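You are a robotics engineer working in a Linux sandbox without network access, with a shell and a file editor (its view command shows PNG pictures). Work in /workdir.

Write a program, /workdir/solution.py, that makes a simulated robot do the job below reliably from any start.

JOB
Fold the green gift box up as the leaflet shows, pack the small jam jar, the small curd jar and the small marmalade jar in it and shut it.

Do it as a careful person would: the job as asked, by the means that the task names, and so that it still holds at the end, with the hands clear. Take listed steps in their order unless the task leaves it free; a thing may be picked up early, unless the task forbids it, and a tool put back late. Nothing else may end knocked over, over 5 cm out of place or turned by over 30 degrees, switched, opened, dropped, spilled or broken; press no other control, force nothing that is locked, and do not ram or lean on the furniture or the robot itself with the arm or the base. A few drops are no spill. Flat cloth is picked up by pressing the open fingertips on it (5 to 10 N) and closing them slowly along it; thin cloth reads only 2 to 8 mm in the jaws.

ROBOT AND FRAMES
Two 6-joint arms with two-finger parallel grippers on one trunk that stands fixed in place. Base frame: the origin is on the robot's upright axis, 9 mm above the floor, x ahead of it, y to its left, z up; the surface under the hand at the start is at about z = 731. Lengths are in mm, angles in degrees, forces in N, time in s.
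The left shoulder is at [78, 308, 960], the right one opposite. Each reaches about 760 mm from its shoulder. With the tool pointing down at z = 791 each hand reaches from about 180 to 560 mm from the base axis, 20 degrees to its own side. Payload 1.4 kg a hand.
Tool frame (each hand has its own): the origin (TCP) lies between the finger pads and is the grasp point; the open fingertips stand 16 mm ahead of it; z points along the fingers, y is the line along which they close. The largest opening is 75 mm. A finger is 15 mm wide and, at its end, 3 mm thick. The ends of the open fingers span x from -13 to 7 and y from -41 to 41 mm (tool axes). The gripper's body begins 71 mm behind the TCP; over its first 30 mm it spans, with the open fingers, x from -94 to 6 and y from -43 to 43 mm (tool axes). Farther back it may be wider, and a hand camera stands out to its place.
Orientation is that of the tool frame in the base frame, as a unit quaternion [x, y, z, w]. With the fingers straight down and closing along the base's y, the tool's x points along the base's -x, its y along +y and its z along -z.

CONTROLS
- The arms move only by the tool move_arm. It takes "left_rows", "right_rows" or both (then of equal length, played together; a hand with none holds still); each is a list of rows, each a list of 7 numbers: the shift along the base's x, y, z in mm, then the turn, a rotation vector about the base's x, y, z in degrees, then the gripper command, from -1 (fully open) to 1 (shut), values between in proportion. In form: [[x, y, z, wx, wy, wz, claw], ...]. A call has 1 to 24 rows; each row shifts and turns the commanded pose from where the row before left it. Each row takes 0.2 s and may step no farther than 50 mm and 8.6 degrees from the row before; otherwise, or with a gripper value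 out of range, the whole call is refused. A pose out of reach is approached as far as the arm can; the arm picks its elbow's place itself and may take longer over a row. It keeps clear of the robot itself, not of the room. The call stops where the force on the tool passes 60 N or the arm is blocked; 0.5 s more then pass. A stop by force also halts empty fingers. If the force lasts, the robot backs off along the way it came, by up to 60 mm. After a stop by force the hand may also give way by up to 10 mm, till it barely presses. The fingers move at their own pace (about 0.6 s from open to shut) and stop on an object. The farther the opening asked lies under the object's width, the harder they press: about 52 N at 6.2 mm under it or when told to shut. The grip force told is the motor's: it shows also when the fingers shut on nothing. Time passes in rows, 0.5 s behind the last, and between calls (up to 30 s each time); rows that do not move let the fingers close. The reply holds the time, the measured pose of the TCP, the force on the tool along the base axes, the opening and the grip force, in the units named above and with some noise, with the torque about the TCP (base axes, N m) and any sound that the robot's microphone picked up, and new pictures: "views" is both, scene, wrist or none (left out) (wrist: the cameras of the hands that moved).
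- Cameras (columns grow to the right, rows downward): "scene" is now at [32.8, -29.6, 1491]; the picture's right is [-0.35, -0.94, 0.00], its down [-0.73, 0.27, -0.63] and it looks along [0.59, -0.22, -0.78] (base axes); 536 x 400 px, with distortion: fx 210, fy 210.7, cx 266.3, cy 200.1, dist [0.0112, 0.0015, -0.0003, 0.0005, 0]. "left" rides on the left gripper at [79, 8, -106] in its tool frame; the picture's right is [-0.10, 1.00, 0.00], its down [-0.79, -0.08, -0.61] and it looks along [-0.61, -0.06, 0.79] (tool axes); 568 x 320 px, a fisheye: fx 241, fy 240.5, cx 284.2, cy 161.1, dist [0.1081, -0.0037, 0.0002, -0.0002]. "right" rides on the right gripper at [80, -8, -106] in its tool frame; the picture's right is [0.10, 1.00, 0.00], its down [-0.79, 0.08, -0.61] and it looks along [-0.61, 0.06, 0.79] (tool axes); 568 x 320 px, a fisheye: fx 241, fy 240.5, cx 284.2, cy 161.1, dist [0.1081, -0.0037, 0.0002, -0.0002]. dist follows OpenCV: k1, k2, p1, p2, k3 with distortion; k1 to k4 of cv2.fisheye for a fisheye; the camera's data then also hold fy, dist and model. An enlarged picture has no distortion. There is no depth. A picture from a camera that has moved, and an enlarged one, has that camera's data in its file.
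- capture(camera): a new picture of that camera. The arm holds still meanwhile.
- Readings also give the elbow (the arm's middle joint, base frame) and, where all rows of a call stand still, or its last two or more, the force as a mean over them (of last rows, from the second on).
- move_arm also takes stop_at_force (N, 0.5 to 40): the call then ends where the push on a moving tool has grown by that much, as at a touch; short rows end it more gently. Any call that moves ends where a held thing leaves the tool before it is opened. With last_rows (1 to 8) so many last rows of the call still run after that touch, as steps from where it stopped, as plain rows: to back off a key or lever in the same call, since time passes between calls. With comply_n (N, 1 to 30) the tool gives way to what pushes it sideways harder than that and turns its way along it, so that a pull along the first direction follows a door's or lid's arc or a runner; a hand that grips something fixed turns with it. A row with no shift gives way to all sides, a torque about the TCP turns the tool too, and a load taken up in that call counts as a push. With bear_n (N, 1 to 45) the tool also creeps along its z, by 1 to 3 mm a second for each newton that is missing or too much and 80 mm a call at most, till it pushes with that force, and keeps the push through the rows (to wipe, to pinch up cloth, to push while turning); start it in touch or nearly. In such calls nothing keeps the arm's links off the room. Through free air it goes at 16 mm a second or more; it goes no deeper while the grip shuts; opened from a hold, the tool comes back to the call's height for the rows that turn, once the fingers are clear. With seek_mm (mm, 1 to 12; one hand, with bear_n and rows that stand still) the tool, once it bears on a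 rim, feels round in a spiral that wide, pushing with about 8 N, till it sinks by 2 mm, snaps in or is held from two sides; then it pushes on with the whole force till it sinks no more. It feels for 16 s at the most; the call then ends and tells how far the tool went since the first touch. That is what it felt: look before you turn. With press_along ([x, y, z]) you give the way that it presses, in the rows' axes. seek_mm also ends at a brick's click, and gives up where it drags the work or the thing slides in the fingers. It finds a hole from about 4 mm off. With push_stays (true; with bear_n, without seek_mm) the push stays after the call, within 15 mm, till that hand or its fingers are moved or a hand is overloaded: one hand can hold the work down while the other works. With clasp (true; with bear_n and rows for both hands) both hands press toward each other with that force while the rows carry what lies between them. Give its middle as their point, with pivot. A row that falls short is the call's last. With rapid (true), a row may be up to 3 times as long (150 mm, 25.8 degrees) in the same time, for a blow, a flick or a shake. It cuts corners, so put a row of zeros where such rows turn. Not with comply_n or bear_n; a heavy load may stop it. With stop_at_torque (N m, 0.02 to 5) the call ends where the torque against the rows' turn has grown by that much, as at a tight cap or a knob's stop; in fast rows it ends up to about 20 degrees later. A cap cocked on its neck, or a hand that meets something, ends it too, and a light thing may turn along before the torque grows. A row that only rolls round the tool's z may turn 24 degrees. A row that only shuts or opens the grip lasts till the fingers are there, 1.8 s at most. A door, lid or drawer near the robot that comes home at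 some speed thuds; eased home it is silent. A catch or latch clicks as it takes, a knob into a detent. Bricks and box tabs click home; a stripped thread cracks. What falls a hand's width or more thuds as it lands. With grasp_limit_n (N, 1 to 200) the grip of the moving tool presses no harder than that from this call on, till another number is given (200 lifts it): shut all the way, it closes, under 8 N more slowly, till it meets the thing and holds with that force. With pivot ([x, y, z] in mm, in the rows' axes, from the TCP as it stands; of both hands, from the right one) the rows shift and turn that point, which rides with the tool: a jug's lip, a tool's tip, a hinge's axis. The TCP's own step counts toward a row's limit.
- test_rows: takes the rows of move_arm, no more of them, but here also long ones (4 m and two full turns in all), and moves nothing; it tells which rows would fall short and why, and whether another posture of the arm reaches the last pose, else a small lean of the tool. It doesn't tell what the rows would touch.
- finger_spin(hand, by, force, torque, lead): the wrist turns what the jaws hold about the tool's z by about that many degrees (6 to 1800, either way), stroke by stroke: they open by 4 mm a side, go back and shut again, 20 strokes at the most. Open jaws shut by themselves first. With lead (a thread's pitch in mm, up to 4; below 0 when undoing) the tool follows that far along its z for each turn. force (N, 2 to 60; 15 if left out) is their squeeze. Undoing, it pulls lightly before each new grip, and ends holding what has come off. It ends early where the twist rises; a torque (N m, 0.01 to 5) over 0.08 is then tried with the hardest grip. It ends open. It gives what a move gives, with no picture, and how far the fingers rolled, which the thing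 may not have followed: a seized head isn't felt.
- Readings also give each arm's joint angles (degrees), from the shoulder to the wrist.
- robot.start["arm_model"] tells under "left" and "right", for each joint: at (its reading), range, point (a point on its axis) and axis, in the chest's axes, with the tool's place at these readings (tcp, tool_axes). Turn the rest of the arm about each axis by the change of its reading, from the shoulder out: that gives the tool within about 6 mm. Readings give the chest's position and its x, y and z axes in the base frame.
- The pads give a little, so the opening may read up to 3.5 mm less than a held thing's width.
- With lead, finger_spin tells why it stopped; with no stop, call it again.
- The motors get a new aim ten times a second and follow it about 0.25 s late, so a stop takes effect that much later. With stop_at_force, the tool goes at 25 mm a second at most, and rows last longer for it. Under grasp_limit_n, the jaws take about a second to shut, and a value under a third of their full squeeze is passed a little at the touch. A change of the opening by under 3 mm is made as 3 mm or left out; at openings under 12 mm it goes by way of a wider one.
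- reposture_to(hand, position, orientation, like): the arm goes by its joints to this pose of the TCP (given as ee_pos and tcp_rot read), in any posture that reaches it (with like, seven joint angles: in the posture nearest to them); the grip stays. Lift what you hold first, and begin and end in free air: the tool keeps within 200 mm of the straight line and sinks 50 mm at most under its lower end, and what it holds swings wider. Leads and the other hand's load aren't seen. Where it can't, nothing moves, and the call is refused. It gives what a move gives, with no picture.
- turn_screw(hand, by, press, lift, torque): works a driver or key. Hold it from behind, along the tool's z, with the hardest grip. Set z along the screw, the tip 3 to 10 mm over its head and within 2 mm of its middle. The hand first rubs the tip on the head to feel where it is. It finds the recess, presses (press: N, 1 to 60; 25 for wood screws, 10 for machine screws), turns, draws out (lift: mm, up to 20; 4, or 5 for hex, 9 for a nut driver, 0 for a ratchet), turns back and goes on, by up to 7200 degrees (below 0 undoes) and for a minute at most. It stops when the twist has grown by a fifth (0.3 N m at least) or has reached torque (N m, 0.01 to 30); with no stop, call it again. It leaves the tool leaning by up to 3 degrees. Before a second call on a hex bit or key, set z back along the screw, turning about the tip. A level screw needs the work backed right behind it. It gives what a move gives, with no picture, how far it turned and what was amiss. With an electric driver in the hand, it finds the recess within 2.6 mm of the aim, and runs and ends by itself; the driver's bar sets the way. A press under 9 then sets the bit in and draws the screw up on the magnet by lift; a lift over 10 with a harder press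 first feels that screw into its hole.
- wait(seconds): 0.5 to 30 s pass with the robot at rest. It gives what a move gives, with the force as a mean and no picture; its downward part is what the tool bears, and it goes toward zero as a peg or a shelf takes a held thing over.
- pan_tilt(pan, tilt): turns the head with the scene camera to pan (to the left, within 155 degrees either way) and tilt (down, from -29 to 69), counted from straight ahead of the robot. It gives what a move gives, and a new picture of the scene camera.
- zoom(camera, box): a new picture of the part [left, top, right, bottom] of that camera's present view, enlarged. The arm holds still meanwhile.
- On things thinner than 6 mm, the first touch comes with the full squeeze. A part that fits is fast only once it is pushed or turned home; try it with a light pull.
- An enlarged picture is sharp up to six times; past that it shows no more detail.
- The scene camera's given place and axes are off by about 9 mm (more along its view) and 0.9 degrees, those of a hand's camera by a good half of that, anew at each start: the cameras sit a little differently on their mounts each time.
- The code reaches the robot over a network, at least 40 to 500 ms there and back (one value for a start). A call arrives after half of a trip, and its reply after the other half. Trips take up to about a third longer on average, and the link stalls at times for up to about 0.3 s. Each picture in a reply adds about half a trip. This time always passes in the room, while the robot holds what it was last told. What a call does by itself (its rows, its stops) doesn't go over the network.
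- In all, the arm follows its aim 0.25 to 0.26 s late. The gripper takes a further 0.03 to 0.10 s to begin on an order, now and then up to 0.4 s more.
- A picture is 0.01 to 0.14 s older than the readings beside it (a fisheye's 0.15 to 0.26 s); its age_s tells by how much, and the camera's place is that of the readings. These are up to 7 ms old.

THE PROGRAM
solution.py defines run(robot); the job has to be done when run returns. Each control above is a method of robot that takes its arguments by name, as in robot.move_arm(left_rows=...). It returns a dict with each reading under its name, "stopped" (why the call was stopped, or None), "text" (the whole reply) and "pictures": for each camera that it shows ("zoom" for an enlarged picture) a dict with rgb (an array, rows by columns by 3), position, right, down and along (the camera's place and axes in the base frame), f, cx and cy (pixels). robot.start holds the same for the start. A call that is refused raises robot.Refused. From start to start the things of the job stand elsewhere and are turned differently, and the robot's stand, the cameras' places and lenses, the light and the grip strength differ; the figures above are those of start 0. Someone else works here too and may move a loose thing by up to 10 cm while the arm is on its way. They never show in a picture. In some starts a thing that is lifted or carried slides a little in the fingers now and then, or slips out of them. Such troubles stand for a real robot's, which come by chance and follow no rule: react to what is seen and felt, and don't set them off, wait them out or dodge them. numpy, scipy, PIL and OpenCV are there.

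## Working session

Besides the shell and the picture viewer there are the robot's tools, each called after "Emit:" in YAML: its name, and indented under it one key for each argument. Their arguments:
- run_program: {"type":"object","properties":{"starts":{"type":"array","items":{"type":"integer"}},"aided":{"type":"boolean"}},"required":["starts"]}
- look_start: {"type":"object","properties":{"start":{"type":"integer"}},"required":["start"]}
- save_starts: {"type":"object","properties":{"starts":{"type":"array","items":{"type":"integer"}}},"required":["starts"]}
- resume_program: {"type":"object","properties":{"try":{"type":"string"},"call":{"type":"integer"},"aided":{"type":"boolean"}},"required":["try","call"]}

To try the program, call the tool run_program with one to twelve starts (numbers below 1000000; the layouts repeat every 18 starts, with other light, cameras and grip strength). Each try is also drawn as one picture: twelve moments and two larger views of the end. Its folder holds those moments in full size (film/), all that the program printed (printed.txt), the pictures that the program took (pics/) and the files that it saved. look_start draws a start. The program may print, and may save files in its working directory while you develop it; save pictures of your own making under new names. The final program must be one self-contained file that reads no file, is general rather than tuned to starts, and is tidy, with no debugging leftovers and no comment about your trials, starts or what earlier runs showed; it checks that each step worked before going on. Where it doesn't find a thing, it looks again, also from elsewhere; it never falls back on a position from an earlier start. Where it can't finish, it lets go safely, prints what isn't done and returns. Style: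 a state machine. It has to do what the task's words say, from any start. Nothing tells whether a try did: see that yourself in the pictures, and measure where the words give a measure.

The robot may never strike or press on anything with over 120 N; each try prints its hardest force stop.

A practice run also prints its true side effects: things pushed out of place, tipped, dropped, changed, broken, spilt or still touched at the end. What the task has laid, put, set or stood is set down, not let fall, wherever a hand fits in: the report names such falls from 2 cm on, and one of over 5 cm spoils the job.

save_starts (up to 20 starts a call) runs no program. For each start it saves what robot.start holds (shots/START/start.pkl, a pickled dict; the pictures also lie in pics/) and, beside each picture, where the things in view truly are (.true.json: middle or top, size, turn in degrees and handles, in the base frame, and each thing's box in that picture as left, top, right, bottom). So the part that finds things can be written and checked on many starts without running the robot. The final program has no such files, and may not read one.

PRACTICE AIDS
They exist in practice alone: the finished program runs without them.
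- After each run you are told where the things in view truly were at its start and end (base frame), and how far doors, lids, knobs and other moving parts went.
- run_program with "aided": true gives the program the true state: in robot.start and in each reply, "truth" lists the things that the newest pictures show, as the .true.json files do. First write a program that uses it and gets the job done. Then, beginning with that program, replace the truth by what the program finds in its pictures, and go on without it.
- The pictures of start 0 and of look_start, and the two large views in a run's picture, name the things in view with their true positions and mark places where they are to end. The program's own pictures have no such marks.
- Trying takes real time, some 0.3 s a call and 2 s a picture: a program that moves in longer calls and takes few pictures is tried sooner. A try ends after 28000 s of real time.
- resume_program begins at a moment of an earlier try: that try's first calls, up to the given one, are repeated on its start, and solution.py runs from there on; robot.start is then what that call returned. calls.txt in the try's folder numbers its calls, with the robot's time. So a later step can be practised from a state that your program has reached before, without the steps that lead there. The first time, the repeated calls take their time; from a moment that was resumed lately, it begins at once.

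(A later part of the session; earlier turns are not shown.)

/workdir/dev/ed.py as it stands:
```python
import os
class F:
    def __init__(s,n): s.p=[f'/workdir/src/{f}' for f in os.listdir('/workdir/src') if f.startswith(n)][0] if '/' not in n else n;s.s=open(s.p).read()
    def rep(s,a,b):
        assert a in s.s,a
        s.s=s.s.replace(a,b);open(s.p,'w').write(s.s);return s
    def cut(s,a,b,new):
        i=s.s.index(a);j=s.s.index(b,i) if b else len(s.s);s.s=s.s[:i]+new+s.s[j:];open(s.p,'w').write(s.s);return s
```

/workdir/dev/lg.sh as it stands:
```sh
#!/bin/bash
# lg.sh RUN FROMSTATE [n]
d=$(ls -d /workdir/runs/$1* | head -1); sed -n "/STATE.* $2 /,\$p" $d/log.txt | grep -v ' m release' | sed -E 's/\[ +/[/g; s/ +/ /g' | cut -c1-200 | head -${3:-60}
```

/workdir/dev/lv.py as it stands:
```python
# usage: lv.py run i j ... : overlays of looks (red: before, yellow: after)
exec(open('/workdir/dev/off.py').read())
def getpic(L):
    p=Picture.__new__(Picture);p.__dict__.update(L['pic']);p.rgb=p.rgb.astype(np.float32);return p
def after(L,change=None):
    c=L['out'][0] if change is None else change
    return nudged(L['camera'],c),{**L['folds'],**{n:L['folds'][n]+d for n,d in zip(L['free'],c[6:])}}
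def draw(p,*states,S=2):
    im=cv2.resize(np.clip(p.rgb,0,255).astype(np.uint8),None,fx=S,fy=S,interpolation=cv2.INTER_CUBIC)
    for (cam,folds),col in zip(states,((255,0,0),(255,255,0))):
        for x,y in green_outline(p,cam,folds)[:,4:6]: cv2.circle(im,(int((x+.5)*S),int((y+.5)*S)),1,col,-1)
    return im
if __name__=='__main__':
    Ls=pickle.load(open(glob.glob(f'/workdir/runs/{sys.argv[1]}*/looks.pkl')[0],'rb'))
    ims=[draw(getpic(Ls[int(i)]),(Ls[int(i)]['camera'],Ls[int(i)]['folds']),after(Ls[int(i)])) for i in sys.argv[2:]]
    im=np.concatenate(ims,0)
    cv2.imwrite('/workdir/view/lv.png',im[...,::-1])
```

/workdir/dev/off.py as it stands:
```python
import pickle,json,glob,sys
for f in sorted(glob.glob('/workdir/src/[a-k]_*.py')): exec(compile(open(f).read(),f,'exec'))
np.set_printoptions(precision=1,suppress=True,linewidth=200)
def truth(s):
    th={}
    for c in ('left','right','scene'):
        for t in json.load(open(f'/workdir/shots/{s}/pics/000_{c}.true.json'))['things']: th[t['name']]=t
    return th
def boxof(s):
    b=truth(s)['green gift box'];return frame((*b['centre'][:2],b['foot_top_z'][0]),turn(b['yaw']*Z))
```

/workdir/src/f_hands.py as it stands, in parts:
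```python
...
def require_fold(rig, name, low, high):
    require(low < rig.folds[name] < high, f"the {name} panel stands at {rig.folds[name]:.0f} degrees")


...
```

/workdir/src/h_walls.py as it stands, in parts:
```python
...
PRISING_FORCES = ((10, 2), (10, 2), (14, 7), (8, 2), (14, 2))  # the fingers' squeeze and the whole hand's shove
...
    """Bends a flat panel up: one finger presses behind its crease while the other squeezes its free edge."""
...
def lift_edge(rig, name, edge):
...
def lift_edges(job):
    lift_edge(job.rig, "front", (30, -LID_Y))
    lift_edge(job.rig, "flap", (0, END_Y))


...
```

```bash
cd /workdir && cat src/k_main.py
```

```text
# ---------------------------------------------------------------- the state machine

def survey(job):
    """Finds the blank and the table, and chooses where to fold."""
    rig = job.rig
    rig.overview = rig.picture("scene", "pan_tilt", pan=job.choice((0, 25, -25)), tilt=58)
    rig.expect_box(0, 0, frame(450 * X))
    search_box(rig, "scene", [rig.folds])
    picture, (x, y) = rig.picture("scene"), rig.box[:2, 3]
    rig.travel({hand: aside(rig, hand, np.clip(x - 130, 290, 380), np.clip(170 + side * y, 0, 420), -25)
                for hand, side in zip(HANDS, (1, -1))})
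    for hand in HANDS:
        rig.look(hand)
    job.table = Table(picture, rig.head_camera(picture), rig.box)
    job.plan = make_plan(job.table, rig.box)


def step_back(job):
    search_box(job.rig, "scene", job.shapes)
    require_fold(job.rig, "lid", 76, 105)


def recover(job):
    """Finds the box again after a mishap, from another camera at each try."""
    if job.plan:
        search_box(job.rig, job.choice(("scene", *HANDS)), job.shapes + [job.rig.folds])
        if wings_inside(job.rig):
            look_at_lid(job.rig, "right")
    job.failures[State.RECOVER] = 0


class State(Enum):
    SURVEY = "find the blank"
    CLEAR = "stand the jars aside"
    PLACE = "slide the blank within reach"
    EDGES = "lift the blank's edges off the table"
    FRONT = "raise the front wall"
    BACK = "raise the back wall"
    TURN = "turn the box to the front"
    EARS = "fold the ears in"
    SIDES = "raise the side walls"
    LEFT_ROLL = "roll the left side wall in"
    RIGHT_ROLL = "roll the right side wall in"
    PACK = "pack the jars"
    WINGS = "fold the lid's wings"
    FLAP = "fold the tuck flap"
    LID = "lower the lid with its wings inside"
    TUCK = "tuck the flap in"
    SHUT = "press the lid home"
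    CHECK = "see that the lid stays shut"
    RECOVER = "find the box again"


class Step(NamedTuple):
    """A state's work, the earlier states to go over when it fails, and the folds that it changes, in their order."""
    work: Callable
    rests_on: tuple = ()
    stages: list = []


def ears(wall, angle):
    return {f"{hand} {wall} ear": angle for hand in HANDS}


def roll_stages(hand):
    return [{"back": 84}, *(dict(zip(side_panels(hand), angles)) for angles in ((50, 45, 60), (90, 92, 88)))]


STEPS = {
    State.SURVEY: Step(survey),
    State.CLEAR: Step(clear_jars),
    State.PLACE: Step(place_blank, (State.CLEAR,)),
    State.EDGES: Step(lift_edges, (State.CLEAR, State.PLACE), [{"front": 18}, {"flap": 18}]),
    State.FRONT: Step(raise_front, (State.EDGES,), [{"front": 45}, {"front": 86, **ears("front", -35)}]),
    State.BACK: Step(raise_back, (State.EDGES,), [{"back": 38}, {"back": 82, "lid": -32, **ears("back", -35)}]),
    State.TURN: Step(turn_box),
    State.EARS: Step(fold_ears, (State.TURN,), [{"right front ear": 85}, {"right back ear": 85},
                                                {"left front ear": 85, "front": 66}, {"left back ear": 85, "back": 60}]),
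    State.SIDES: Step(raise_sides, (State.TURN,), [{"front": 80}, {"right outer": 37}, {"left outer": 37}]),
    State.LEFT_ROLL: Step(roll_left_side, (State.TURN, State.SIDES), roll_stages("left")),
    State.RIGHT_ROLL: Step(roll_right_side, (State.TURN, State.SIDES), roll_stages("right")),
    State.PACK: Step(pack_jars, (State.TURN,)),
    State.WINGS: Step(fold_wings, (State.TURN,), [{"left wing": 55}, {"right wing": 55}]),
    State.FLAP: Step(fold_flap, (State.TURN,), [{"flap": 65}, {"lid": -10}]),
    State.LID: Step(lower_lid, (State.TURN,), [{"left wing": 88}, {"right wing": 88}, {"lid": 18}, LID_PLACES[0]]),
    State.TUCK: Step(tuck_flap, (State.LID,), LID_PLACES),
    State.SHUT: Step(press_lid, (State.LID, State.TUCK), LID_PLACES),
    State.CHECK: Step(step_back, (State.LID, State.TUCK, State.SHUT), LID_PLACES),
    State.RECOVER: Step(recover),
}
TRIES = 4


class Job:
    """Runs the states in their order. When one fails, the hands let go, the box is found again and it starts over."""

    def __init__(self, rig):
        self.rig = rig
        self.table = self.plan = self.state = None
        self.shapes = []
        self.filled = set()
        self.done = {State.RECOVER}
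        self.failures = Counter()

    def choice(self, ways):
        """Another of the ways for each new try at a state."""
        return ways[self.failures[self.state] % len(ways)]

    def to_do(self):
        return [state for state in State if state not in self.done]

    def release(self):
        """Takes the load off both hands, opens them and draws them clear."""
        rig = self.rig
        for hand in HANDS:
            barbed = rig.folds[f"{hand} wing"] > 120
            pose, opening = rig.pose(hand), min(FULL_OPENING, rig.width(hand) + (50 if barbed else 14))
            for goal in (pose, Goal(pose, opening), backed(pose, 50), up(backed(pose, 50), 70)):
                with contextlib.suppress(Trouble):
                    rig.go(hand, goal, speed=100, grasp_limit_n=200)

    def step(self, state):
        """Does the state's work and returns the next state, or None at the end."""
        self.state, step = state, STEPS[state]
        if state is not State.RECOVER:
            self.shapes = list(itertools.accumulate(step.stages, operator.or_, initial=dict(self.rig.folds)))
        try:
            step.work(self)
        except (Trouble, ValueError, cv2.error) as trouble:
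            print(f"Trying to {state.value}: {trouble}.")
            self.release()
            self.failures[state] += 1
            if self.failures[state] == TRIES:
                return None
            self.done -= set(step.rests_on)
            return State.RECOVER
        self.done.add(state)
        return next(iter(self.to_do()), None)


def run(robot):
    job, state = Job(Rig(robot)), State.SURVEY
    while state:
        state = job.step(state)
    left = "; ".join(state.value for state in job.to_do())
    print(f"Not done: {left}." if left else "The box is folded, packed and shut.")
```

```bash
cd /workdir && python3 - <<'E'
import sys; sys.path.insert(0,'dev')
from ed import F
f=F('h_')
f.rep('def prise_up(rig, name, edge, squeeze):','def prise_up(rig, name, edge, squeeze, shove):')
f.rep('holding = -32 * Z - (squeeze - 6) * out','holding = -(27.5 + 0.75 * shove) * Z - shove * out')
f.cut('def lift_edge(rig, name, edge):','def lift_edges(job):','''def lift_edge(rig, name, edge):
    """Each stroke leaves the edge higher, and so gives the next one a better hold. After a slip the forces change."""
    slips = 0
    for _ in range(7):
        before = rig.folds[name]
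        if before < 14:
            prise_up(rig, name, edge, *PRISING_FORCES[slips % len(PRISING_FORCES)])
            slips += rig.folds[name] < max(before + 1, 4)
    require_fold(rig, name, 11, 105)


''')
f.rep('CREASE_SETTING = 2.5','PRISING_FORCES = ((10, 2), (10, 2), (14, 7), (8, 2), (14, 2))  # the fingers\' squeeze and the whole hand\'s shove\nCREASE_SETTING = 2.5')
E
sed -n 1,58p src/h_walls.py | tail -25; dev/lg.sh 139_start75 FLAP 150 | grep -v ' J ' | cut -c1-180
```

```text
    rig.go(hand, goal(landed, -20 * Z, -8 * Z, span), speed=100)
    rig.go(hand, goal(tipped(0), holding, -5 * Z, 0), grasp_limit_n=squeeze, rest=2)
    angle = 0
    while angle < 24 and rig.width(hand) > 57:
        angle += 8
        rig.go(hand, goal(tipped(angle), holding, 4 * Z, 0), speed=40)
    rig.go(hand, goal(tipped(angle), -10 * Z, 0 * Z, FULL_OPENING), rest=1)
    rig.go(hand, tipped(angle), backed(tipped(angle), 25), backed(landed, 80), grasp_limit_n=200)
    rig.folds[name] = 12
    rig.expect_box(8, 2)
    rig.look(hand, name, doubt=6)


def lift_edge(rig, name, edge):
    """Each stroke leaves the edge higher, and so gives the next one a better hold. After a slip the forces change."""
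    slips = 0
    for _ in range(7):
        before = rig.folds[name]
        if before < 14:
            prise_up(rig, name, edge, *PRISING_FORCES[slips % len(PRISING_FORCES)])
            slips += rig.folds[name] < max(before + 1, 4)
    require_fold(rig, name, 11, 105)


def lift_edges(job):
STATE 495 FLAP box 433 4 -88 lw=53 rw=55 rt=94 lt=94 lbe=90 rbe=90 lo=90 ro=90 flap=9 li=85 ri=85
 496 m fold_flap L[-190 -15 138] lag[0 0 2] F[-1 0 2] w36.0 R[193 -13 139] lag[-3 -2 1] F[0 0 1] w36.0
 497 m press L[-88 -16 79] lag[1 2 1] F[1 0 -2] w0.0
 498 look press l #83 159/166 err[1.6 5.1] 0.1
 499 m press L[-91 -18 64] lag[4 4 2] F[2 1 -5] w0.0
 500 m press L[-95 -20 60] lag[8 6 6] F[2 1 -20] w0.0
 501 m fold_flap R[80 125 207] lag[0 -1 0] F[-1 0 0] w51.0
 502 look fold_flap r #84 243/268 err[-0.6 7.7] 0.5 lid=-41/-39 flap=12/9
 503 m fold_flap R[38 116 158] lag[2 -1 -5] F[-1 1 -1] w2.0
 504 m fold_flap R[37 105 120] lag[3 5 5] F[-1 3 0] w2.0
 505 m fold_flap R[63 -1 231] lag[4 0 0] F[2 -3 3] w36.0
 506 m lift_off L[-92 -18 80] lag[0 0 -1] F[-1 0 1] w0.0
 507 m lift_off L[-92 -20 121] lag[0 1 -2] F[-1 0 0] w0.0
 508 m fold_flap L[-190 -15 139] lag[0 0 1] F[-1 -1 1] w0.0 R[191 -14 140] lag[-1 -1 0] F[0 0 0] w36.0
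 509 look fold_flap r #85 268/303 err[2.3 8. ] -0.5 lid=-19 flap=69
STATE 509 LID box 433 3 -88 rw=54 lw=52 rt=94 lt=94 ro=90 rfe=89 lo=90 ri=85 lfe=89 li=85 rbe=90
 510 m lower_lid L[-190 -15 140] lag[0 0 0] F[0 0 0] w0.0 R[190 -14 138] lag[0 -1 2] F[0 0 1] w36.0
 511 m press L[-89 -4 81] lag[1 0 -1] F[1 0 -2] w0.0
 512 look press l #86 254/264 err[1.4 6.4] 0.3
 513 m press L[-92 -8 65] lag[4 4 1] F[2 1 -4] w0.0
 514 m press L[-97 -12 57] lag[9 8 9] F[1 0 -26] w0.0
 515 m clamp_wing R[164 67 127] lag[0 0 -1] F[0 0 0] w44.9
 516 look clamp_wing r #87 148/168 err[0.6 7. ] 0.2 lid=-24/-24 rw=53/54
 516 m clamp_wing R[164 69 127] lag[-110 0 -1] F[0 0 0] w44.9
!! Trying to lower the lid with its wings inside: the right hand can't reach its place.
STATE 522 RECOVER box 434 2 -89 rw=54 lw=53 lt=94 rt=94 rbe=89 ro=90 ri=85 lo=90 lfe=89 flap=70 li=85
 524 m search_box L[-436 -177 242] lag[1 2 -2] F[0 0 -1] w13.9 R[444 -193 242] lag[1 -1 -2] F[1 0 -2] w58.9
 526 LOST search_box #88 [(64, 333), (45, 388), (60, 325), (46, 359), (45, 341), (13, 285), (63, 370)] box 434 2 -89 lt=94 lw=53 lfe=89 lo=90 rt=94
!! Trying to find the box again: the box doesn't look as it should.
STATE 532 RECOVER box 434 2 -89 
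 533 m search_box L[-437 -265 241] lag[1 0 -1] F[0 0 -1] w28.1 R[443 -284 240] lag[1 0 0] F[0 0 -3] w72.8
!! Trying to find the box again: the box isn't in view.
STATE 540 RECOVER box 434 2 -89 
 541 m search_box L[-436 -266 240] lag[0 0 0] F[0 0 -1] w42.0 R[443 -284 240] lag[1 -1 0] F[0 0 -3] w72.8
 543 look search_box r #95 44/70 err[34.5 -0.5] -22.0 lid=-19 lw=88/53 rw=88
STATE 543 TURN box 434 2 -89 lt=94 lw=53 lo=90 rt=94
 544 m turn_box L[-331 -361 240] lag[0 0 0] F[0 0 -1] w42.0
 545 m turn_box R[26 17 242] lag[4 3 -2] F[0 0 -1] w72.8
 546 m pinch_front R[30 -53 86] lag[0 0 -1] F[-1 0 -2] w35.4
 547 LOST pinch_front #101 [(19, 159), (22, 155)] box 434 2 -89 front=90 rt=94 ri=85 rfe=89 lid=-29 back=90 ro=90 lt=94 rw=54 li=85 lo=90
!! Trying to turn the box to the front: the box doesn't look as it should.
STATE 554 RECOVER box 434 2 -89 flap=70 rw=54 lid=-29 rt=94 front=90 lw=53 rfe=89 ri=85 ro=90 lt=94 back=90
 555 m search_box L[-330 -361 240] lag[0 0 0] F[0 0 0] w56.0 R[490 -48 242] lag[0 2 -2] F[1 0 -2] w49.6
 557 look search_box s #103 219/270 err[2. 5.9] 0.3 lw=88/53 rw=88/54
STATE 557 TURN box 434 2 -89 lt=94 lw=53 lfe=89 rt=94 lo=90 rfe=89 rw=54 li=85
STATE 557 LID box 434 2 -89 lt=94 lw=53 lfe=89 rt=94 lo=90 rfe=89 rw=54 li=85
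 558 m lower_lid L[-191 -15 139] lag[1 0 1] F[1 0 -1] w56.0 R[192 -17 138] lag[-2 2 2] F[-1 0 -1] w49.6
 559 m pinch_front R[44 -52 85] lag[1 -1 0] F[-1 0 -2] w37.4
 560 look pinch_front r #104 116/189 err[-0.8 11. ] -0.0 front=91/90 lw=88/53 rw=88/54
 561 m pinch_front R[43 -51 41] lag[2 0 -1] F[-1 0 -2] w37.4
 562 m pinch_front R[44 -50 39] lag[1 -1 1] F[0 0 -1] w2.6
 563 m hold_front R[45 -53 37] lag[0 1 2] F[0 0 -12] w2.3
 564 m clamp_wing L[-164 70 126] lag[0 -1 0] F[0 0 0] w47.0
 565 look clamp_wing l #106 104/119 err[0.8 9.4] -0.1 lid=-23 lw=88/53 rw=88/54
 566 m clamp_wing L[-52 43 124] lag[1 -2 3] F[1 -1 -2] w25.2
 567 m let_go R[42 -53 38] lag[2 0 -1] F[0 1 -1] w30.4
 568 m let_go R[66 -51 127] lag[2 -1 -2] F[0 0 1] w30.4
 570 m clamp_wing R[163 45 129] lag[1 -2 -1] F[1 0 1] w45.5
 571 look clamp_wing r #107 99/130 err[0.9 8.6] -0.1 lid=1/-3 rw=88/54
 572 m clamp_wing R[50 42 124] lag[1 -1 3] F[-1 -1 -1] w24.9
 573 look lead_wings_in r #108 88/114 err[-0.3 7.1] 0.4 lid=0/-3
 574 m lead_wings_in L[-52 -5 87] lag[1 0 5] F[1 0 -2] w25.5 R[51 -5 87] lag[1 0 5] F[-1 -1 -1] w25.2
 575 m unclamp_wing L[-189 -13 143] lag[-1 -2 -3] F[0 0 0] w46.4
 576 look unclamp_wing l #109 133/163 err[0.6 3.1] 0.1 lid=54/54 lw=85/88
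 577 m press L[-88 -4 81] lag[0 0 -1] F[1 0 -2] w0.0
 578 look press l #110 121/175 err[0.7 3.4] 0.3
 579 m press L[-91 -8 65] lag[3 4 1] F[2 1 -4] w0.0
 580 m press L[-96 -11 57] lag[8 7 9] F[1 0 -26] w0.0
 581 m lower_lid R[80 -26 60] lag[-4 1 6] F[0 0 -3] w70.5
 582 m lower_lid R[190 -13 141] lag[0 -2 -1] F[1 0 0] w70.2
 583 look lower_lid r #112 168/207 err[1.4 8.4] 0.0 lid=41/42 flap=71/70 rw=88/88
 584 m lift_off L[-89 -14 77] lag[-2 1 0] F[-1 0 1] w0.0
 585 m lift_off L[-89 -13 118] lag[-2 1 0] F[-1 0 1] w0.0
STATE 585 TUCK box 432 4 -89 lw=88 lt=94 lo=90 li=85 lfe=89 flap=70 lid=42 rw=88 rt=94 front=90 back=91
 586 m tuck_flap L[-190 -15 139] lag[0 0 1] F[-1 0 1] w0.0 R[189 -14 141] lag[1 -1 -1] F[0 0 0] w70.2
 587 m press L[-86 -3 81] lag[-2 -1 -1] F[1 0 -1] w0.0
 588 look press l #113 172/215 err[0.9 4.6] 0.3
 589 m press L[-90 -6 65] lag[2 2 1] F[2 1 -4] w0.0
 590 m press L[-96 -10 57] lag[8 6 9] F[1 0 -26] w0.0
 591 m tuck_flap R[26 -20 147] lag[2 -1 0] F[0 0 -1] w70.2
 592 look tuck_flap r #114 104/128 err[0.7 5. ] 0.5 lid=42/42 flap=70/70
 593 m tuck_flap R[27 -21 122] lag[1 -1 0] F[0 0 -2] w67.3 L[-95 -9 58] lag[7 5 8] F[1 0 -26] w0.0
 594 m tuck_flap R[27 -19 112] lag[1 1 3] F[0 1 0] w67.3 L[-95 -10 58] lag[7 6 8] F[1 0 -26] w0.0
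 595 m tuck_flap R[28 -11 104] lag[0 -1 2] F[0 2 -1] w61.5 L[-96 -10 57] lag[8 6 9] F[1 -1 -25] w0.0
 596 m tuck_flap R[29 -9 95] lag[-1 4 6] F[0 3 -1] w49.0 L[-95 -10 57] lag[7 6 9] F[1 -2 -25] w0.0
 597 look glance r #115 91/109 err[2.9 1.6] 0.3 lid=50/53 flap=120/120
 598 m tuck_flap R[29 -19 77] lag[-1 4 7] F[0 2 -1] w49.0 L[-95 -10 57] lag[7 6 9] F[1 -2 -25] w0.0
 599 m tuck_flap R[28 -29 80] lag[0 -4 0] F[0 -2 -4] w58.3 L[-96 -9 58] lag[8 5 8] F[1 1 -25] w0.0
 600 m tuck_flap R[28 -35 64] lag[0 -6 1] F[0 -1 -5] w68.7 L[-96 -9 58] lag[8 5 8] F[1 0 -26] w0.0
 601 m tuck_flap R[29 -35 61] lag[-1 -6 3] F[0 -1 -9] w68.4 L[-96 -9 58] lag[8 5 8] F[1 0 -26] w0.0
 602 m tuck_flap R[29 -35 62] lag[0 0 -1] F[0 1 -2] w74.5
 603 m lift_off R[29 -34 82] lag[0 -1 0] F[0 0 1] w74.5
 604 m lift_off R[27 -35 144] lag[2 0 -2] F[0 0 1] w74.5
 605 m lift_off L[-94 -10 78] lag[-2 1 0] F[-1 0 1] w0.0
 606 m lift_off L[-95 -10 139] lag[-1 1 -2] F[-1 0 0] w0.0
 607 m look_at_lid L[-189 -14 140] lag[-1 -1 0] F[0 0 1] w0.0 R[188 -14 141] lag[2 -1 -1] F[0 0 0] w74.5
 608 m look_at_lid R[149 -26 40] lag[1 1 0] F[1 -1 0] w74.5
 609 look look_at_lid r #116 176/200 err[1.6 9. ] 0.1 lid=91 flap=88/88
 610 m look_at_lid R[190 -13 140] lag[0 -2 0] F[1 0 1] w74.5
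STATE 610 SHUT box 432 4 -89 rt=94 lt=94 ro=90 lo=90 lfe=89 rw=89 lw=89 ri=85 li=85 lid=92 flap=88
 611 m press_lid R[1 -37 140] lag[-1 -1 0] F[0 0 -1] w0.0
 612 m press_lid R[3 -40 62] lag[-3 2 3] F[0 0 -3] w0.0
 613 m press_lid R[5 -41 61] lag[-5 3 4] F[0 0 -14] w0.0
 614 m lift_off R[5 -40 81] lag[0 0 0] F[0 0 1] w0.0
 615 m lift_off R[4 -40 138] lag[1 -1 -2] F[0 0 1] w0.0
 616 m look_at_lid L[-190 -15 140] lag[0 0 0] F[0 0 0] w0.0 R[190 -13 141] lag[0 -2 -1] F[0 0 0] w0.0
 617 m look_at_lid R[150 -26 39] lag[0 1 1] F[1 -1 0] w74.2
 618 look look_at_lid r #122 194/209 err[2.1 9.5] 0.1 lid=73/92 flap=103/88
 619 m look_at_lid R[190 -12 142] lag[0 -3 -2] F[0 0 0] w74.2
!! Trying to press the lid home: the lid panel stands at 73 degrees.
STATE 627 RECOVER box 432 4 -89 lt=94 rt=94 lo=90 lw=89 lfe=89 ro=90 rw=89 li=85 ri=85 lid=92 front=89
 628 m search_box L[-430 -177 239] lag[0 1 1] F[0 0 0] w13.9 R[450 -195 239] lag[0 2 1] F[0 0 1] w74.2
 630 look search_box s #128 249/270 err[1.2 5.2] 0.4 lid=89 flap=98
 631 m look_at_lid L[-190 -15 139] lag[0 0 1] F[1 1 -2] w13.9 R[191 -16 139] lag[-1 1 1] F[-1 0 -1] w74.2
 632 m look_at_lid R[149 -26 41] lag[1 1 -1] F[0 0 0] w74.2
 633 look look_at_lid r #134 153/169 err[2. 7.9] 0.4 lid=88 flap=98/88
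 634 m look_at_lid R[191 -16 140] lag[-1 1 0] F[1 0 1] w74.2
STATE 634 LID box 432 4 -89 rt=94 lt=94 ro=90 lo=90 rfe=89 lfe=89 rw=89 lw=89 ri=85 li=85 lid=92 front=89
STATE 634 TUCK box 432 4 -89 rt=94 lt=94 ro=90 lo=90 rfe=89 lfe=89 rw=89 lw=89 ri=85 li=85 lid=92 front=89
STATE 634 SHUT box 432 4 -89 rt=94 lt=94 ro=90 lo=90 rfe=89 lfe=89 rw=89 lw=89 ri=85 li=85 lid=92 front=89
 635 m press_lid R[0 -38 139] lag[0 0 1] F[0 0 0] w0.0
 636 m press_lid R[3 -40 62] lag[-3 2 3] F[0 0 -3] w0.0
 637 m press_lid R[4 -42 60] lag[-4 4 5] F[0 0 -20] w0.0
 638 m lift_off R[4 -41 79] lag[0 0 2] F[1 0 2] w0.0
 639 m lift_off R[4 -42 134] lag[1 1 1] F[1 0 2] w0.0
 640 m look_at_lid L[-188 -15 139] lag[-2 0 1] F[0 0 0] w13.9 R[190 -15 140] lag[0 0 0] F[0 0 1] w0.0
 641 m look_at_lid R[151 -26 39] lag[-1 1 1] F[0 0 0] w74.8
 642 look look_at_lid r #140 198/213 err[2.1 9. ] 0.2 lid=91 flap=88/88
 643 m look_at_lid R[193 -15 140] lag[-3 0 0] F[0 0 1] w74.8
STATE 643 CHECK box 432 4 -89 rt=94 lt=94 ro=90 lo=90 rfe=89 lfe=89 rw=89 lw=89 ri=85 li=85 lid=92 front=89
 644 m search_box L[-430 -176 242] lag[-1 0 -2] F[0 0 0] w13.9 R[447 -192 241] lag[2 -2 -1] F[0 0 1] w74.8
 646 look search_box s #146 248/315 err[1.9 5.7] 0.4 lid=88 flap=98
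END 646 None box 432 4 -89 lt=94 lfe=89 lo=90 rt=94 li=85 cpu 329
```

```bash
cd /workdir && cat src/e_rig.py
```

```text
# ---------------------------------------------------------------- where things truly are

class Estimate:
    """Kalman filter over the box's place, each arm's errors and the head camera's error."""

    BOX = slice(0, 4)  # x, y, table height, heading
    PART = {"left": slice(4, 22), "right": slice(22, 40), "scene": slice(40, 46)}
    # joint offsets, sag of three joints, fingertip shift, shoulder shift, shoulder turn
    ARM_SPREAD = [1, 1, 1, 3, 3, 3] + [0.7] * 3 + [1.2] * 3 + [7] * 3 + [0.6] * 3
    SLACK = vec(0.8, 0.8, 0.5, 0.15, 0.15, 0.15)  # the part of a camera's error that isn't modelled

    def __init__(self):
        self.values = np.r_[0, 0, TABLE_GUESS, np.zeros(43)]
        self.covariance = np.diag(vec(0, 0, 12, 0, *self.ARM_SPREAD * 2, 6, 6, 8, 0.6, 0.6, 0.6) ** 2)

    def box(self, values=None):
        x, y, z, angle = (self.values if values is None else values)[self.BOX]
        return frame((x, y, z), turn(angle * Z))

    def box_may_have_moved(self, shift, angle):
        self.covariance[self.BOX, self.BOX] += np.diag(vec(shift, shift, 0, angle) ** 2)

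    def true_pose(self, part, read, values=None):
        """The true pose of a hand, or of the head camera, that is read as given."""
        e = (self.values if values is None else values)[self.PART[part]]
        if part == "scene":
            return nudged(read, e)
        q = joints_for(part, read)
        if q is None:
            return read
        links = link_frames(part, q)
        hand = (links[5][:3, 3] + links[6][:3, 3]) / 2
        across = links[0][:3, 0]
        levers = [(hand - links[joint][:3, 3]) @ across / 400 for joint in (1, 2, 3)]
        q = q + e[:6] + vec(0, *(e[6:9] * levers), 0, 0)
        return frame(e[12:15]) @ about(SHOULDER[part], e[15:18]) @ link_frames(part, q)[-1] @ frame(e[9:12])

    def reading_for(self, hand, pose):
        """The reading at which the hand truly has the pose."""
        read = pose
        for _ in range(3):
            read = nudged(read, difference(pose, self.true_pose(hand, read)))
        return read

    def updated(self, view_of, fit):
        """The estimate after a picture, that picture's camera in the box frame, and its fit.

        view_of(values) gives that camera, fit(camera, its covariance) fits it to the picture.
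        """
        camera = view_of(self.values)
        jacobian = np.column_stack([difference(view_of(self.values + 0.01 * step), camera) / 0.01
                                    for step in np.eye(len(self.values))])
        prior = jacobian @ self.covariance @ jacobian.T + np.diag(self.SLACK ** 2)
        found = fit(camera, prior)
        gain = self.covariance @ jacobian.T @ np.linalg.inv(prior)
        covariance = self.covariance - gain @ (prior - found.covariance[:6, :6]) @ gain.T
        after = Estimate()
        after.values, after.covariance = self.values + gain @ found.change[:6], (covariance + covariance.T) / 2
        return after, nudged(camera, found.change), found


# ---------------------------------------------------------------- the robot

PICTURE_AGE = 0.4  # seconds after which a hand's camera shows where the hand has come to rest
LOAD_LEFT = 0.15  # the share of its push that an arm keeps when its aim is reset to its reading


class Goal(NamedTuple):
    """A pose of the fingertips in the box frame, an opening, and what to exert there (N, N m)."""
    pose: np.ndarray
    opening: float = None
    push: np.ndarray = np.zeros(3)
    twist: np.ndarray = np.zeros(3)


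def as_goal(goal):
    return goal if isinstance(goal, Goal) else Goal(goal)


class Rig:
    """The robot, moved and watched in the frame of the box."""

    def __init__(self, robot):
        self.robot = robot
        self.reply = robot.start
        self.estimate = Estimate()
        self.folds = dict.fromkeys(PANELS, 0.0)
        self.aim = {hand: self.reading(hand) for hand in HANDS}
        self.opening = {hand: self.width(hand) for hand in HANDS}
        self.goal = dict.fromkeys(HANDS)
        self.wanted = {hand: joints_for(hand, self.aim[hand]) for hand in HANDS}
        self.lead = {hand: np.zeros(6) for hand in HANDS}
        self.trim = {hand: np.zeros(6) for hand in HANDS}
        pictures = robot.start["pictures"]
        self.gains = {camera: white_balance(Picture(data)) for camera, data in pictures.items()}
        pictures = {camera: Picture(data, self.gains[camera]) for camera, data in pictures.items()}
        self.card = card_greenness(pictures.values())
        self.overview = pictures["scene"]
        self.nominal_mount = {hand: inverse(self.reading(hand)) @ pictures[hand].pose for hand in HANDS}
        self.mount = {hand: calibrate_mount(pictures[hand], self.nominal_mount[hand], self.width(hand))[0]
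                      for hand in HANDS}

    def call(self, control, **arguments):
        try:
            reply = getattr(self.robot, control)(**arguments)
        except self.robot.Refused as refusal:
            raise Trouble(f"{control} was refused: {refusal}") from refusal
        if "left_ee_pos" in reply:
            self.reply = reply
        return reply

    # -- what the arms feel

    def reading(self, hand):
        axes = Rotation.from_quat(self.reply[f"{hand}_tcp_rot"]).as_matrix()
        return frame(self.reply[f"{hand}_ee_pos"], axes) @ TIP

    def width(self, hand):
        return self.reply[f"{hand}_grip_width"]

    @property
    def box(self):
        return self.estimate.box()

    def pose_at(self, hand, read):
        """The hand's true pose in the box frame at a reading."""
        return inverse(self.box) @ nudged(self.estimate.true_pose(hand, read), self.trim[hand])

    def pose(self, hand):
        return self.pose_at(hand, self.reading(hand))

    def lag(self, hand):
        """From the fingertips to their goal."""
        return self.goal[hand].pose[:3, 3] - self.pose(hand)[:3, 3]

    # -- moving

    def joints(self, hand, pose):
        """The joint readings at which the hand truly has the pose, leant a little where the arm needs it."""
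        pose = nudged(self.box @ pose, -self.trim[hand])
        across = unit(np.cross(pose[:3, 3] - SHOULDER[hand], Z))
        for lean in sorted(range(-12, 13, 2), key=abs):
            q = joints_for(hand, self.estimate.reading_for(hand, about(pose[:3, 3], lean * across) @ pose))
            if q is not None and np.all((LOWEST < q) & (q < HIGHEST)) and q[2] > FOREARM_BEND + 18:
                return q
        raise Trouble(f"the {hand} hand can't reach its place")

    def aim_for(self, hand, goal):
        """What to command so that the soft joints, led by their friction, meet the goal."""
        q = self.joints(hand, goal.pose)
        step, self.wanted[hand] = q - self.wanted[hand], q
        self.lead[hand] += np.minimum(abs(step), 1) * (np.sign(step) * FRICTION - self.lead[hand])
        levers, axes = tip_levers(hand, q) @ self.box[:3, :3]
        return link_frames(hand, q + self.lead[hand] + (levers @ goal.push + axes @ goal.twist) / STIFFNESS)[-1]

    def move(self, paths, speed=150.0, rest=0, **options):
        """Moves hands together, each through its list of goals or poses; with None it waits a turn.

        rest is a number of still rows at the end; options go to move_arm.
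        """
        tracks = {hand: [(self.aim[hand], self.opening[hand])] for hand in paths}
        for goals in itertools.zip_longest(*paths.values()):
            legs, count = {}, 1
            for hand, goal in zip(paths, goals):
                aim, opening = before = tracks[hand][-1]
                if goal is not None:
                    goal = self.goal[hand] = as_goal(goal)
                    aim, opening = self.aim_for(hand, goal), opening if goal.opening is None else goal.opening
                legs[hand] = (*before, aim, opening)
                change = difference(aim, before[0])
                count = max(count, math.ceil(np.linalg.norm(change[:3]) / (0.2 * speed)),
                            math.ceil(np.linalg.norm(change[3:]) / min(7.0, speed / 10)))
            for hand, (a, was, b, now) in legs.items():
                tracks[hand] += [(between(a, b, t), was + (now - was) * t) for t in np.arange(1, count + 1) / count]
        steps = [dict(zip(paths, step)) for step in zip(*[track[1:] + track[-1:] * rest for track in tracks.values()])]
        while steps:
            del steps[:self.play(steps[:24], options)]

    def play(self, steps, options):
        """Sends steps, each an aim and an opening for some hands, and returns how many of them were made."""
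        rows = {f"{hand}_rows": [] for hand in steps[0]}
        for step in steps:
            for hand, (aim, self.opening[hand]) in step.items():
                before = self.aim[hand] @ inverse(TIP)
                change = difference(aim @ inverse(TIP), before)
                change /= max(1, np.linalg.norm(change[:3]) / 49, np.linalg.norm(change[3:]) / 8.5)
                claw = np.clip(1 - 2 * self.opening[hand] / FULL_OPENING, -1, 1)
                rows[f"{hand}_rows"].append(np.round([*change, claw], 4).tolist())
                self.aim[hand] = nudged(before, change) @ TIP
        reply = self.call("move_arm", **rows, **options)
        if not reply["stopped"] and "out of reach" not in reply["text"]:
            return len(steps)
        lost_touch = re.search(r"row (\d+).*left the tool", reply["stopped"] or "")
        count = max(1, int(lost_touch[1]) - 1) if lost_touch else 1
        for hand, (aim, _) in steps[count - 1].items():
            self.aim[hand] = between(self.reading(hand), aim, LOAD_LEFT if lost_touch else 0)
        require(lost_touch, f"a move was stopped: {reply['stopped'] or 'out of reach'}")
        return count

    def go(self, hand, *goals, **options):
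        self.move({hand: goals}, **options)

    def travel(self, goals, **options):
        """Takes hands through free air to their goals, turning each joint evenly and without sinking.

        Where they come to rest tells how far the robot's own aim has drifted from the one kept here.
        """
        paths = {}
        for hand, goal in goals.items():
            ends = self.pose(hand), as_goal(goal).pose
            postures = np.linspace(joints_for(hand, self.reading(hand)), self.joints(hand, ends[1]), 5)[1:-1]
            poses = [self.pose_at(hand, link_frames(hand, q)[-1]) for q in postures]
            lowest = min(end[2, 3] for end in ends)
            paths[hand] = [up(pose, max(0, lowest - pose[2, 3])) for pose in poses] + [goal]
        self.move(paths, speed=200, **options)
        for hand in goals:
            drift = difference(self.reading(hand), link_frames(hand, self.wanted[hand])[-1])
            size = np.linalg.norm(drift[:3])
            require(size < 30, f"something is in the {hand} arm's way")
            self.aim[hand] = nudged(self.aim[hand], drift * np.interp(size, (2, 8), (0.25, 0.9)))

    def settle(self, *hands, tolerance=1.2):
        """Brings hands that are in free air closer to their goals."""
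        for _ in range(4):
            off = [hand for hand in hands if np.linalg.norm(self.lag(hand)) > tolerance]
            if not off:
                return
            for hand in off:
                self.wanted[hand] = self.joints(hand, self.goal[hand].pose)
                self.lead[hand] += np.clip(self.wanted[hand] - joints_for(hand, self.reading(hand)), -1.5, 1.5)
            self.move({hand: [self.goal[hand]] for hand in off})

    # -- looking

    def picture(self, camera, control="capture", **arguments):
        if control != "pan_tilt":
            arguments["camera"] = camera
        if camera in HANDS:
            time.sleep(PICTURE_AGE)
        pictures = self.call(control, **arguments)["pictures"]
        return Picture(pictures["zoom" if control == "zoom" else camera], self.gains[camera], self.card)

    def close_up(self, points):
        """The head camera's enlarged picture of points in the base frame."""
        whole = self.overview
        pixels = whole.project(carry(inverse(self.head_camera(whole)), points))
        corners = np.clip([pixels.min(0) - 8, pixels.max(0) + 8], 0, (whole.width, whole.height))
        return self.picture("scene", "zoom", box=corners.astype(int).ravel().tolist())

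    def head_camera(self, picture):
        return self.estimate.true_pose("scene", picture.pose)

    def view(self, camera):
        """A new picture, and its camera's true pose."""
        picture = self.picture(camera)
        if camera == "scene":
            return picture, self.head_camera(picture)
        return picture, self.box @ self.pose(camera) @ self.mount[camera]

    def expect_box(self, shift, angle, place=None):
        """The box now stands at place, or where it stood, give or take shift and angle."""
        if place is not None:
            self.estimate.values[[0, 1, 3]] = *place[:2, 3], heading(place)
        self.estimate.box_may_have_moved(shift, angle)

    def look(self, camera, *free, doubt=5.0, otherwise=()):
        """Looks at the box and corrects its place, the camera's pose and the free folds.

        otherwise lists other folds that the box may have instead of the believed ones.
        """
        if camera == "scene":
            picture = self.close_up(carry(self.box, np.concatenate(box_outlines(self.folds))))
            read, mount = picture.pose, np.eye(4)
        else:
            picture = self.picture(camera)
            read, mount = picture.pose @ inverse(self.nominal_mount[camera]), self.mount[camera]
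        doubts = {name: 2.0 for name, angle in self.folds.items() if angle} | dict.fromkeys(free, doubt)

        def view_of(values):
            return inverse(self.estimate.box(values)) @ self.estimate.true_pose(camera, read, values) @ mount

        def trial(folds):
            def fit(pose, prior):
                whole = np.diag(np.r_[np.zeros(6), list(doubts.values())] ** 2)
                whole[:6, :6] = prior
                return fit_box(picture, pose, folds, list(doubts), whole)
            return (*self.estimate.updated(view_of, fit), folds)

        trials = [trial(self.folds | other) for other in ({}, *otherwise)]
        if max(found.share for _, _, found, _ in trials) < 0.7:
            self.expect_box(10, 5)
            trials.append(trial(dict(self.folds)))
        estimate, pose, found, folds = max(trials, key=lambda result: result[2].share)
        if found.share < 0.5:
            raise Trouble("the box doesn't look as it should")
        self.estimate, self.folds = estimate, folds
        for name, change in zip(doubts, found.change[6:]):
            self.folds[name] += change
        if camera in HANDS:
            self.trim[camera] = difference(self.box @ pose @ inverse(mount), estimate.true_pose(camera, read))
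        return found

    def glance(self, hand, *free):
        """Reads folds with a hand that is bent by its load, and so tells little about the box's place."""
        kept = copy.deepcopy((self.estimate, self.trim))
        self.expect_box(6, 2)
        with contextlib.suppress(Trouble):
            self.look(hand, *free, doubt=8)
        self.estimate, self.trim = kept
```

```bash
cd /workdir && cat src/f_hands.py
```

```text
# ---------------------------------------------------------------- what the steps share
# Poses are written for the right hand and mirrored for the left.

def sided(hand, goal):
    if hand == "right":
        return goal
    if isinstance(goal, Goal):
        return Goal(sided(hand, goal.pose), goal.opening, goal.push * (-1, 1, 1), goal.twist * (1, -1, -1))
    return np.diag([-1.0, 1, 1, 1]) @ goal @ np.diag([1.0, -1, 1, 1])


def outward(hand, tip):
    """The heading from the hand's shoulder to a point of the base frame, and the distance."""
    x, y = tip[:2] - SHOULDER[hand][:2]
    return math.degrees(math.atan2(y, x)), math.hypot(x, y)


def leaning(hand, tip, lean, roll=0):
    """A pose in the base frame that leans toward the shoulder or, below 0, away from the trunk."""
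    toe, _ = outward(hand, tip)
    return hand_pose(tip, toe + roll, -lean * vec(cos(toe), sin(toe)) if lean > 0 else (-lean, 0))


def comfort(hand, pose):
    """How far the arm stays from the ends of its joints, from the trunk and from its own shoulder."""
    return min(joint_margin(hand, pose), trunk_gap(pose) - 15, outward(hand, backed(pose, 350)[:3, 3])[1] - 190)


def waypoint(rig, hand, tip):
    """A comfortable pose with the fingertips at a point of the box frame."""
    tip = carry(rig.box, tip)
    poses = [leaning(hand, tip, lean) for lean in sorted(range(-25, 66, 5), key=lambda lean: abs(lean - 8))]
    return inverse(rig.box) @ max(poses, key=lambda pose: min(comfort(hand, pose), 18))


def aside(rig, hand, x=250, y=440, toe=-45):
    """Where a hand waits, out of the head camera's view of the table."""
    side = 1 if hand == "left" else -1
    return inverse(rig.box) @ hand_pose((x, y * side, rig.box[2, 3] + 240), toe * side)


def beside(hand):
    """Where a hand waits over its end of the box."""
    return sided(hand, hand_pose((190, -15, 140), 90, (22, -18)))


def press(rig, hand, pose, force):
    """Holds the box down with shut fingers."""
    rig.go(hand, Goal(backed(up(pose, 14), 70), 0), up(pose, 14))
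    rig.look(hand)
    rig.go(hand, Goal(pose, push=-2 * Z), speed=30)
    require(abs(rig.lag(hand)[2]) < 8, f"the {hand} hand didn't land on the box")
    rig.go(hand, Goal(pose, push=-force * Z), speed=100)
    rig.expect_box(4, 1)


def lift_off(rig, hand, height):
    pose = rig.pose(hand)
    rig.go(hand, pose, up(pose, 20), speed=60)
    rig.go(hand, up(pose, height))
    rig.expect_box(3, 1)


def let_go(rig, hand):
    pose = rig.pose(hand)
    rig.go(hand, pose, Goal(pose, 30), rest=1)
    rig.go(hand, backed(pose, 45), up(backed(pose, 45), 50))


def require_card(rig, hand):
    require(0.3 < rig.width(hand) < 9, f"the {hand} hand has missed the card")


def require_fold(rig, name, low, high):
    require(low < rig.folds[name] < high, f"the {name} panel stands at {rig.folds[name]:.0f} degrees")


def wings_inside(rig):
    return rig.folds["lid"] > 12 and all(80 < rig.folds[f"{hand} wing"] < 110 for hand in HANDS)


def search_box(rig, camera, shapes):
    """Takes the hands aside, and finds where the box stands and which of the shapes (sets of folds) it has."""
    rig.travel({hand: aside(rig, hand) for hand in HANDS})
    view, flat = rig.view(camera), max(map(abs, rig.folds.values())) < 40
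    sightings = [(*find_box(*view, folds, rig.box, *((500, 180) if flat else (200, 87))), folds) for folds in shapes]
    score, place, folds = max(sightings, key=lambda sighting: sighting[0])
    require(score > 0.4, "the box isn't in view")
    rig.folds = dict(folds)
    rig.expect_box(10, 4, place)
    unsure = [name for name in PANELS if np.ptp([shape[name] for shape in shapes]) > 10]
    rig.look(camera, *unsure, doubt=8, otherwise=[shape for shape in shapes if shape != folds])
```

```bash
cd /workdir && cat src/d_see.py; python3 dev/lv.py 139_start75 88 95 122 123 124 125
```

```text
# ---------------------------------------------------------------- the box in pictures

def draw_panel_map():
    """The number of the panel at each half millimetre of the flat blank; -1 beside it."""
    drawn = np.full((1201, 1201), -1, np.int8)
    for number, (*_, outline) in enumerate(PANELS.values()):
        cv2.fillPoly(drawn, [np.round((np.array(outline) + 300) * 2).astype(np.int32)], number)
    return drawn


PANEL_MAP = draw_panel_map()
NARROW, WIDE = (14, 8, 4, 2.5), (30, 20, 12, 6, 2.5)  # pixels within which an edge is sought, round by round
RIMS = {name: along_outline(panel[3], 4.0) for name, panel in PANELS.items()}


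def panel_at(points):
    cells = np.clip(np.round((points[..., :2] + 300) * 2), 0, 1200).astype(int)
    return PANEL_MAP[cells[..., 1], cells[..., 0]]


def panels_met(frames, eye, rays):
    """The panel that each ray meets first (-1: none), and whether it is green there or a cut edge."""
    nearest, met, green = np.full(len(rays), np.inf), np.full(len(rays), -1), np.zeros(len(rays), bool)
    for number, (name, T) in enumerate(frames.items()):
        outline = np.array(PANELS[name][3])
        start, way = carry(inverse(T), eye), rays @ T[:3, :3] + 1e-9
        low, high = (np.r_[outline.min(0), 0] - start) / way, (np.r_[outline.max(0), BOARD] - start) / way
        enter, leave = np.minimum(low, high), np.maximum(low, high).min(1)
        which = np.flatnonzero((enter.max(1) < leave) & (leave > 0))
        steps = np.linspace(enter.max(1)[which], leave[which], 7, axis=1)
        points = start + steps[..., None] * way[which, None]
        inside = panel_at(points) == number
        rows, first = np.arange(len(which)), inside.argmax(1)
        across = way[which] / np.linalg.norm(way[which, :2], axis=1, keepdims=True)
        on_face = (first == 0) & (enter[which].argmax(1) == 2)
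        on_crease = panel_at(points[rows, first] - 1.5 * across) >= 0
        nearer = inside.any(1) & (steps[rows, first] < nearest[which])
        nearest[which[nearer]] = steps[rows, first][nearer]
        met[which[nearer]], green[which[nearer]] = number, (on_face | on_crease)[nearer]
    return met, green


def green_outline(picture, camera, folds):
    """Where green should end in the picture of a camera whose pose in the box frame is given.

    Rows of: panel number, point on the flat blank, its pixel, outward normal in the picture.
    """
    frames, view, eye = panel_frames(folds), inverse(camera), camera[:3, 3]
    rows = []
    for number, (name, T) in enumerate(frames.items()):
        points, directions = RIMS[name]
        for z in (0, BOARD):
            flat = at_height(points, z)
            rows.append(np.column_stack([np.full(len(flat), number), flat, carry(T, flat),
                                         at_height(directions, 0) @ T[:3, :3].T]))
    rows = np.concatenate(rows)
    rows = rows[picture.holds(picture.project(carry(view, rows[:, 4:7])), 4)]
    rays = rows[:, 4:7] - eye
    rays /= np.linalg.norm(rays, axis=1, keepdims=True)
    aside = np.cross(rays, rows[:, 7:])
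    slant = np.linalg.norm(aside, axis=1, keepdims=True)
    aside /= (slant + 1e-9) * picture.focal[0]
    met, green = map(np.array, zip(*[panels_met(frames, eye, rays + step * aside) for step in (-2.5, -0.7, 0.7, 2.5)]))
    ends = (green[0] == green[1]) & (green[1] != green[2]) & (green[2] == green[3])
    ends &= (met[1:3] == rows[:, 0]).any(0) & (slant[:, 0] > 0.2)
    pixels = picture.project(rays @ view[:3, :3].T * 100)
    along = picture.project((rays + 1e-3 * rows[:, 7:]) @ view[:3, :3].T * 100) - pixels
    normals = along[:, ::-1] * (-1, 1) / (np.linalg.norm(along, axis=1, keepdims=True) + 1e-12)
    outward = picture.project((rays + aside) @ view[:3, :3].T * 100) - pixels
    normals *= np.sign((normals * outward).sum(1) * (green[1] - 0.5))[:, None]
    return np.column_stack([rows[:, :4], pixels, normals])[ends]


def unmistakable(pixels, normals, reach):
    """Which outline points have no like edge beside them."""
    apart = pixels[None] - pixels[:, None]
    across = abs((apart * normals[:, None]).sum(-1))
    along = abs((apart * normals[:, None, ::-1] * (1, -1)).sum(-1))
    return ~((across > 2) & (across < reach) & (along < 4) & (normals @ normals.T > 0.8)).any(1)


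def find_card_edges(picture, pixels, normals, reach):
    """Along each normal, the place where green ends, whether it does, and whether a hand hides it."""
    offsets = np.arange(-reach - 2, reach + 3.1, 0.5)
    rgb = picture.colours(pixels[:, None] + offsets[:, None] * normals[:, None])
    green, dark = picture.is_card(rgb), rgb.max(-1) < 70
    allowed = np.roll(green, 4, 1) & ~np.roll(green, -4, 1) & ~np.roll(dark, -5, 1) & (abs(offsets) <= reach)
    found, strength = steepest_rise(rgb @ vec(0.75, -1, 0.25).astype(np.float32), offsets, allowed)
    hidden = ((rgb.max(-1) < 110) & ~green)[:, abs(offsets) < 3].mean(1) > 0.3
    return pixels + found[:, None] * normals, strength > 70 * picture.card, hidden


class Fit(NamedTuple):
    change: np.ndarray
    covariance: np.ndarray
    fitting: int
    sought: int

    @property
    def share(self):
        return self.fitting / (self.sought + 10)


def fit_box(picture, camera, folds, free, prior):
    """Fits the camera's pose in the box frame, and the free folds, to the outline of the green.

    prior is the covariance of these unknowns.
    """
    root = np.linalg.cholesky(prior)

    def state(values):
        change = root @ values
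        return nudged(camera, change), {**folds, **{name: folds[name] + d for name, d in zip(free, change[6:])}}

    def fit_from(values, reaches):
        for reach in reaches:
            rows = green_outline(picture, *state(values))
            rows = rows[unmistakable(rows[:, 4:6], rows[:, 6:8], 1.5 * reach)]
            if not len(rows):
                return Fit(np.zeros(len(prior)), prior, 0, 0)
            seen, found, hidden = find_card_edges(picture, rows[:, 4:6], rows[:, 6:8], reach)
            rows, seen = rows[found], seen[found]

            def residuals(v):
                pose, angles = state(v)
                T = np.array(list(panel_frames(angles).values()))[rows[:, 0].astype(int)]
                points = np.einsum("nij,nj->ni", T[:, :3, :3], rows[:, 1:4]) + T[:, :3, 3]
                return ((picture.project(carry(inverse(pose), points)) - seen) * rows[:, 6:8]).sum(1)

            values, covariance = solve(residuals, values, np.full(len(values), 0.4), max(0.6, reach / 5), 2)
        return Fit(root @ values, root @ covariance @ root.T / 0.4 ** 2,
                   int(np.sum(abs(residuals(values)) < 1.2)), int(np.sum(found | ~hidden)))

    best = max((fit_from(np.zeros(len(prior)), reaches) for reaches in (NARROW, WIDE)), key=lambda fit: fit.share)
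    for step in np.eye(len(prior))[6:][np.diag(root)[6:] > 3]:
        for size in (1, -1, 2.5, -2.5):
            if best.share < 0.88:
                start = np.linalg.solve(root, best.change * (1 - step)) + size * step
                best = max(best, fit_from(start, NARROW), key=lambda fit: fit.share)
    for step in np.eye(len(prior))[:2]:
        for size in (2, -2):
            if best.share < 0.8:
                best = max(best, fit_from(np.linalg.solve(root, best.change) + size * step, WIDE), key=lambda fit: fit.share)
    return bestTraceback (most recent call last):
  File "/workdir/dev/lv.py", line 16, in <module>
    im=np.concatenate(ims,0)
ValueError: all the input array dimensions except for the concatenation axis must match exactly, but along dimension 1, the array at index 0 has size 1072 and the array at index 1 has size 1136
```

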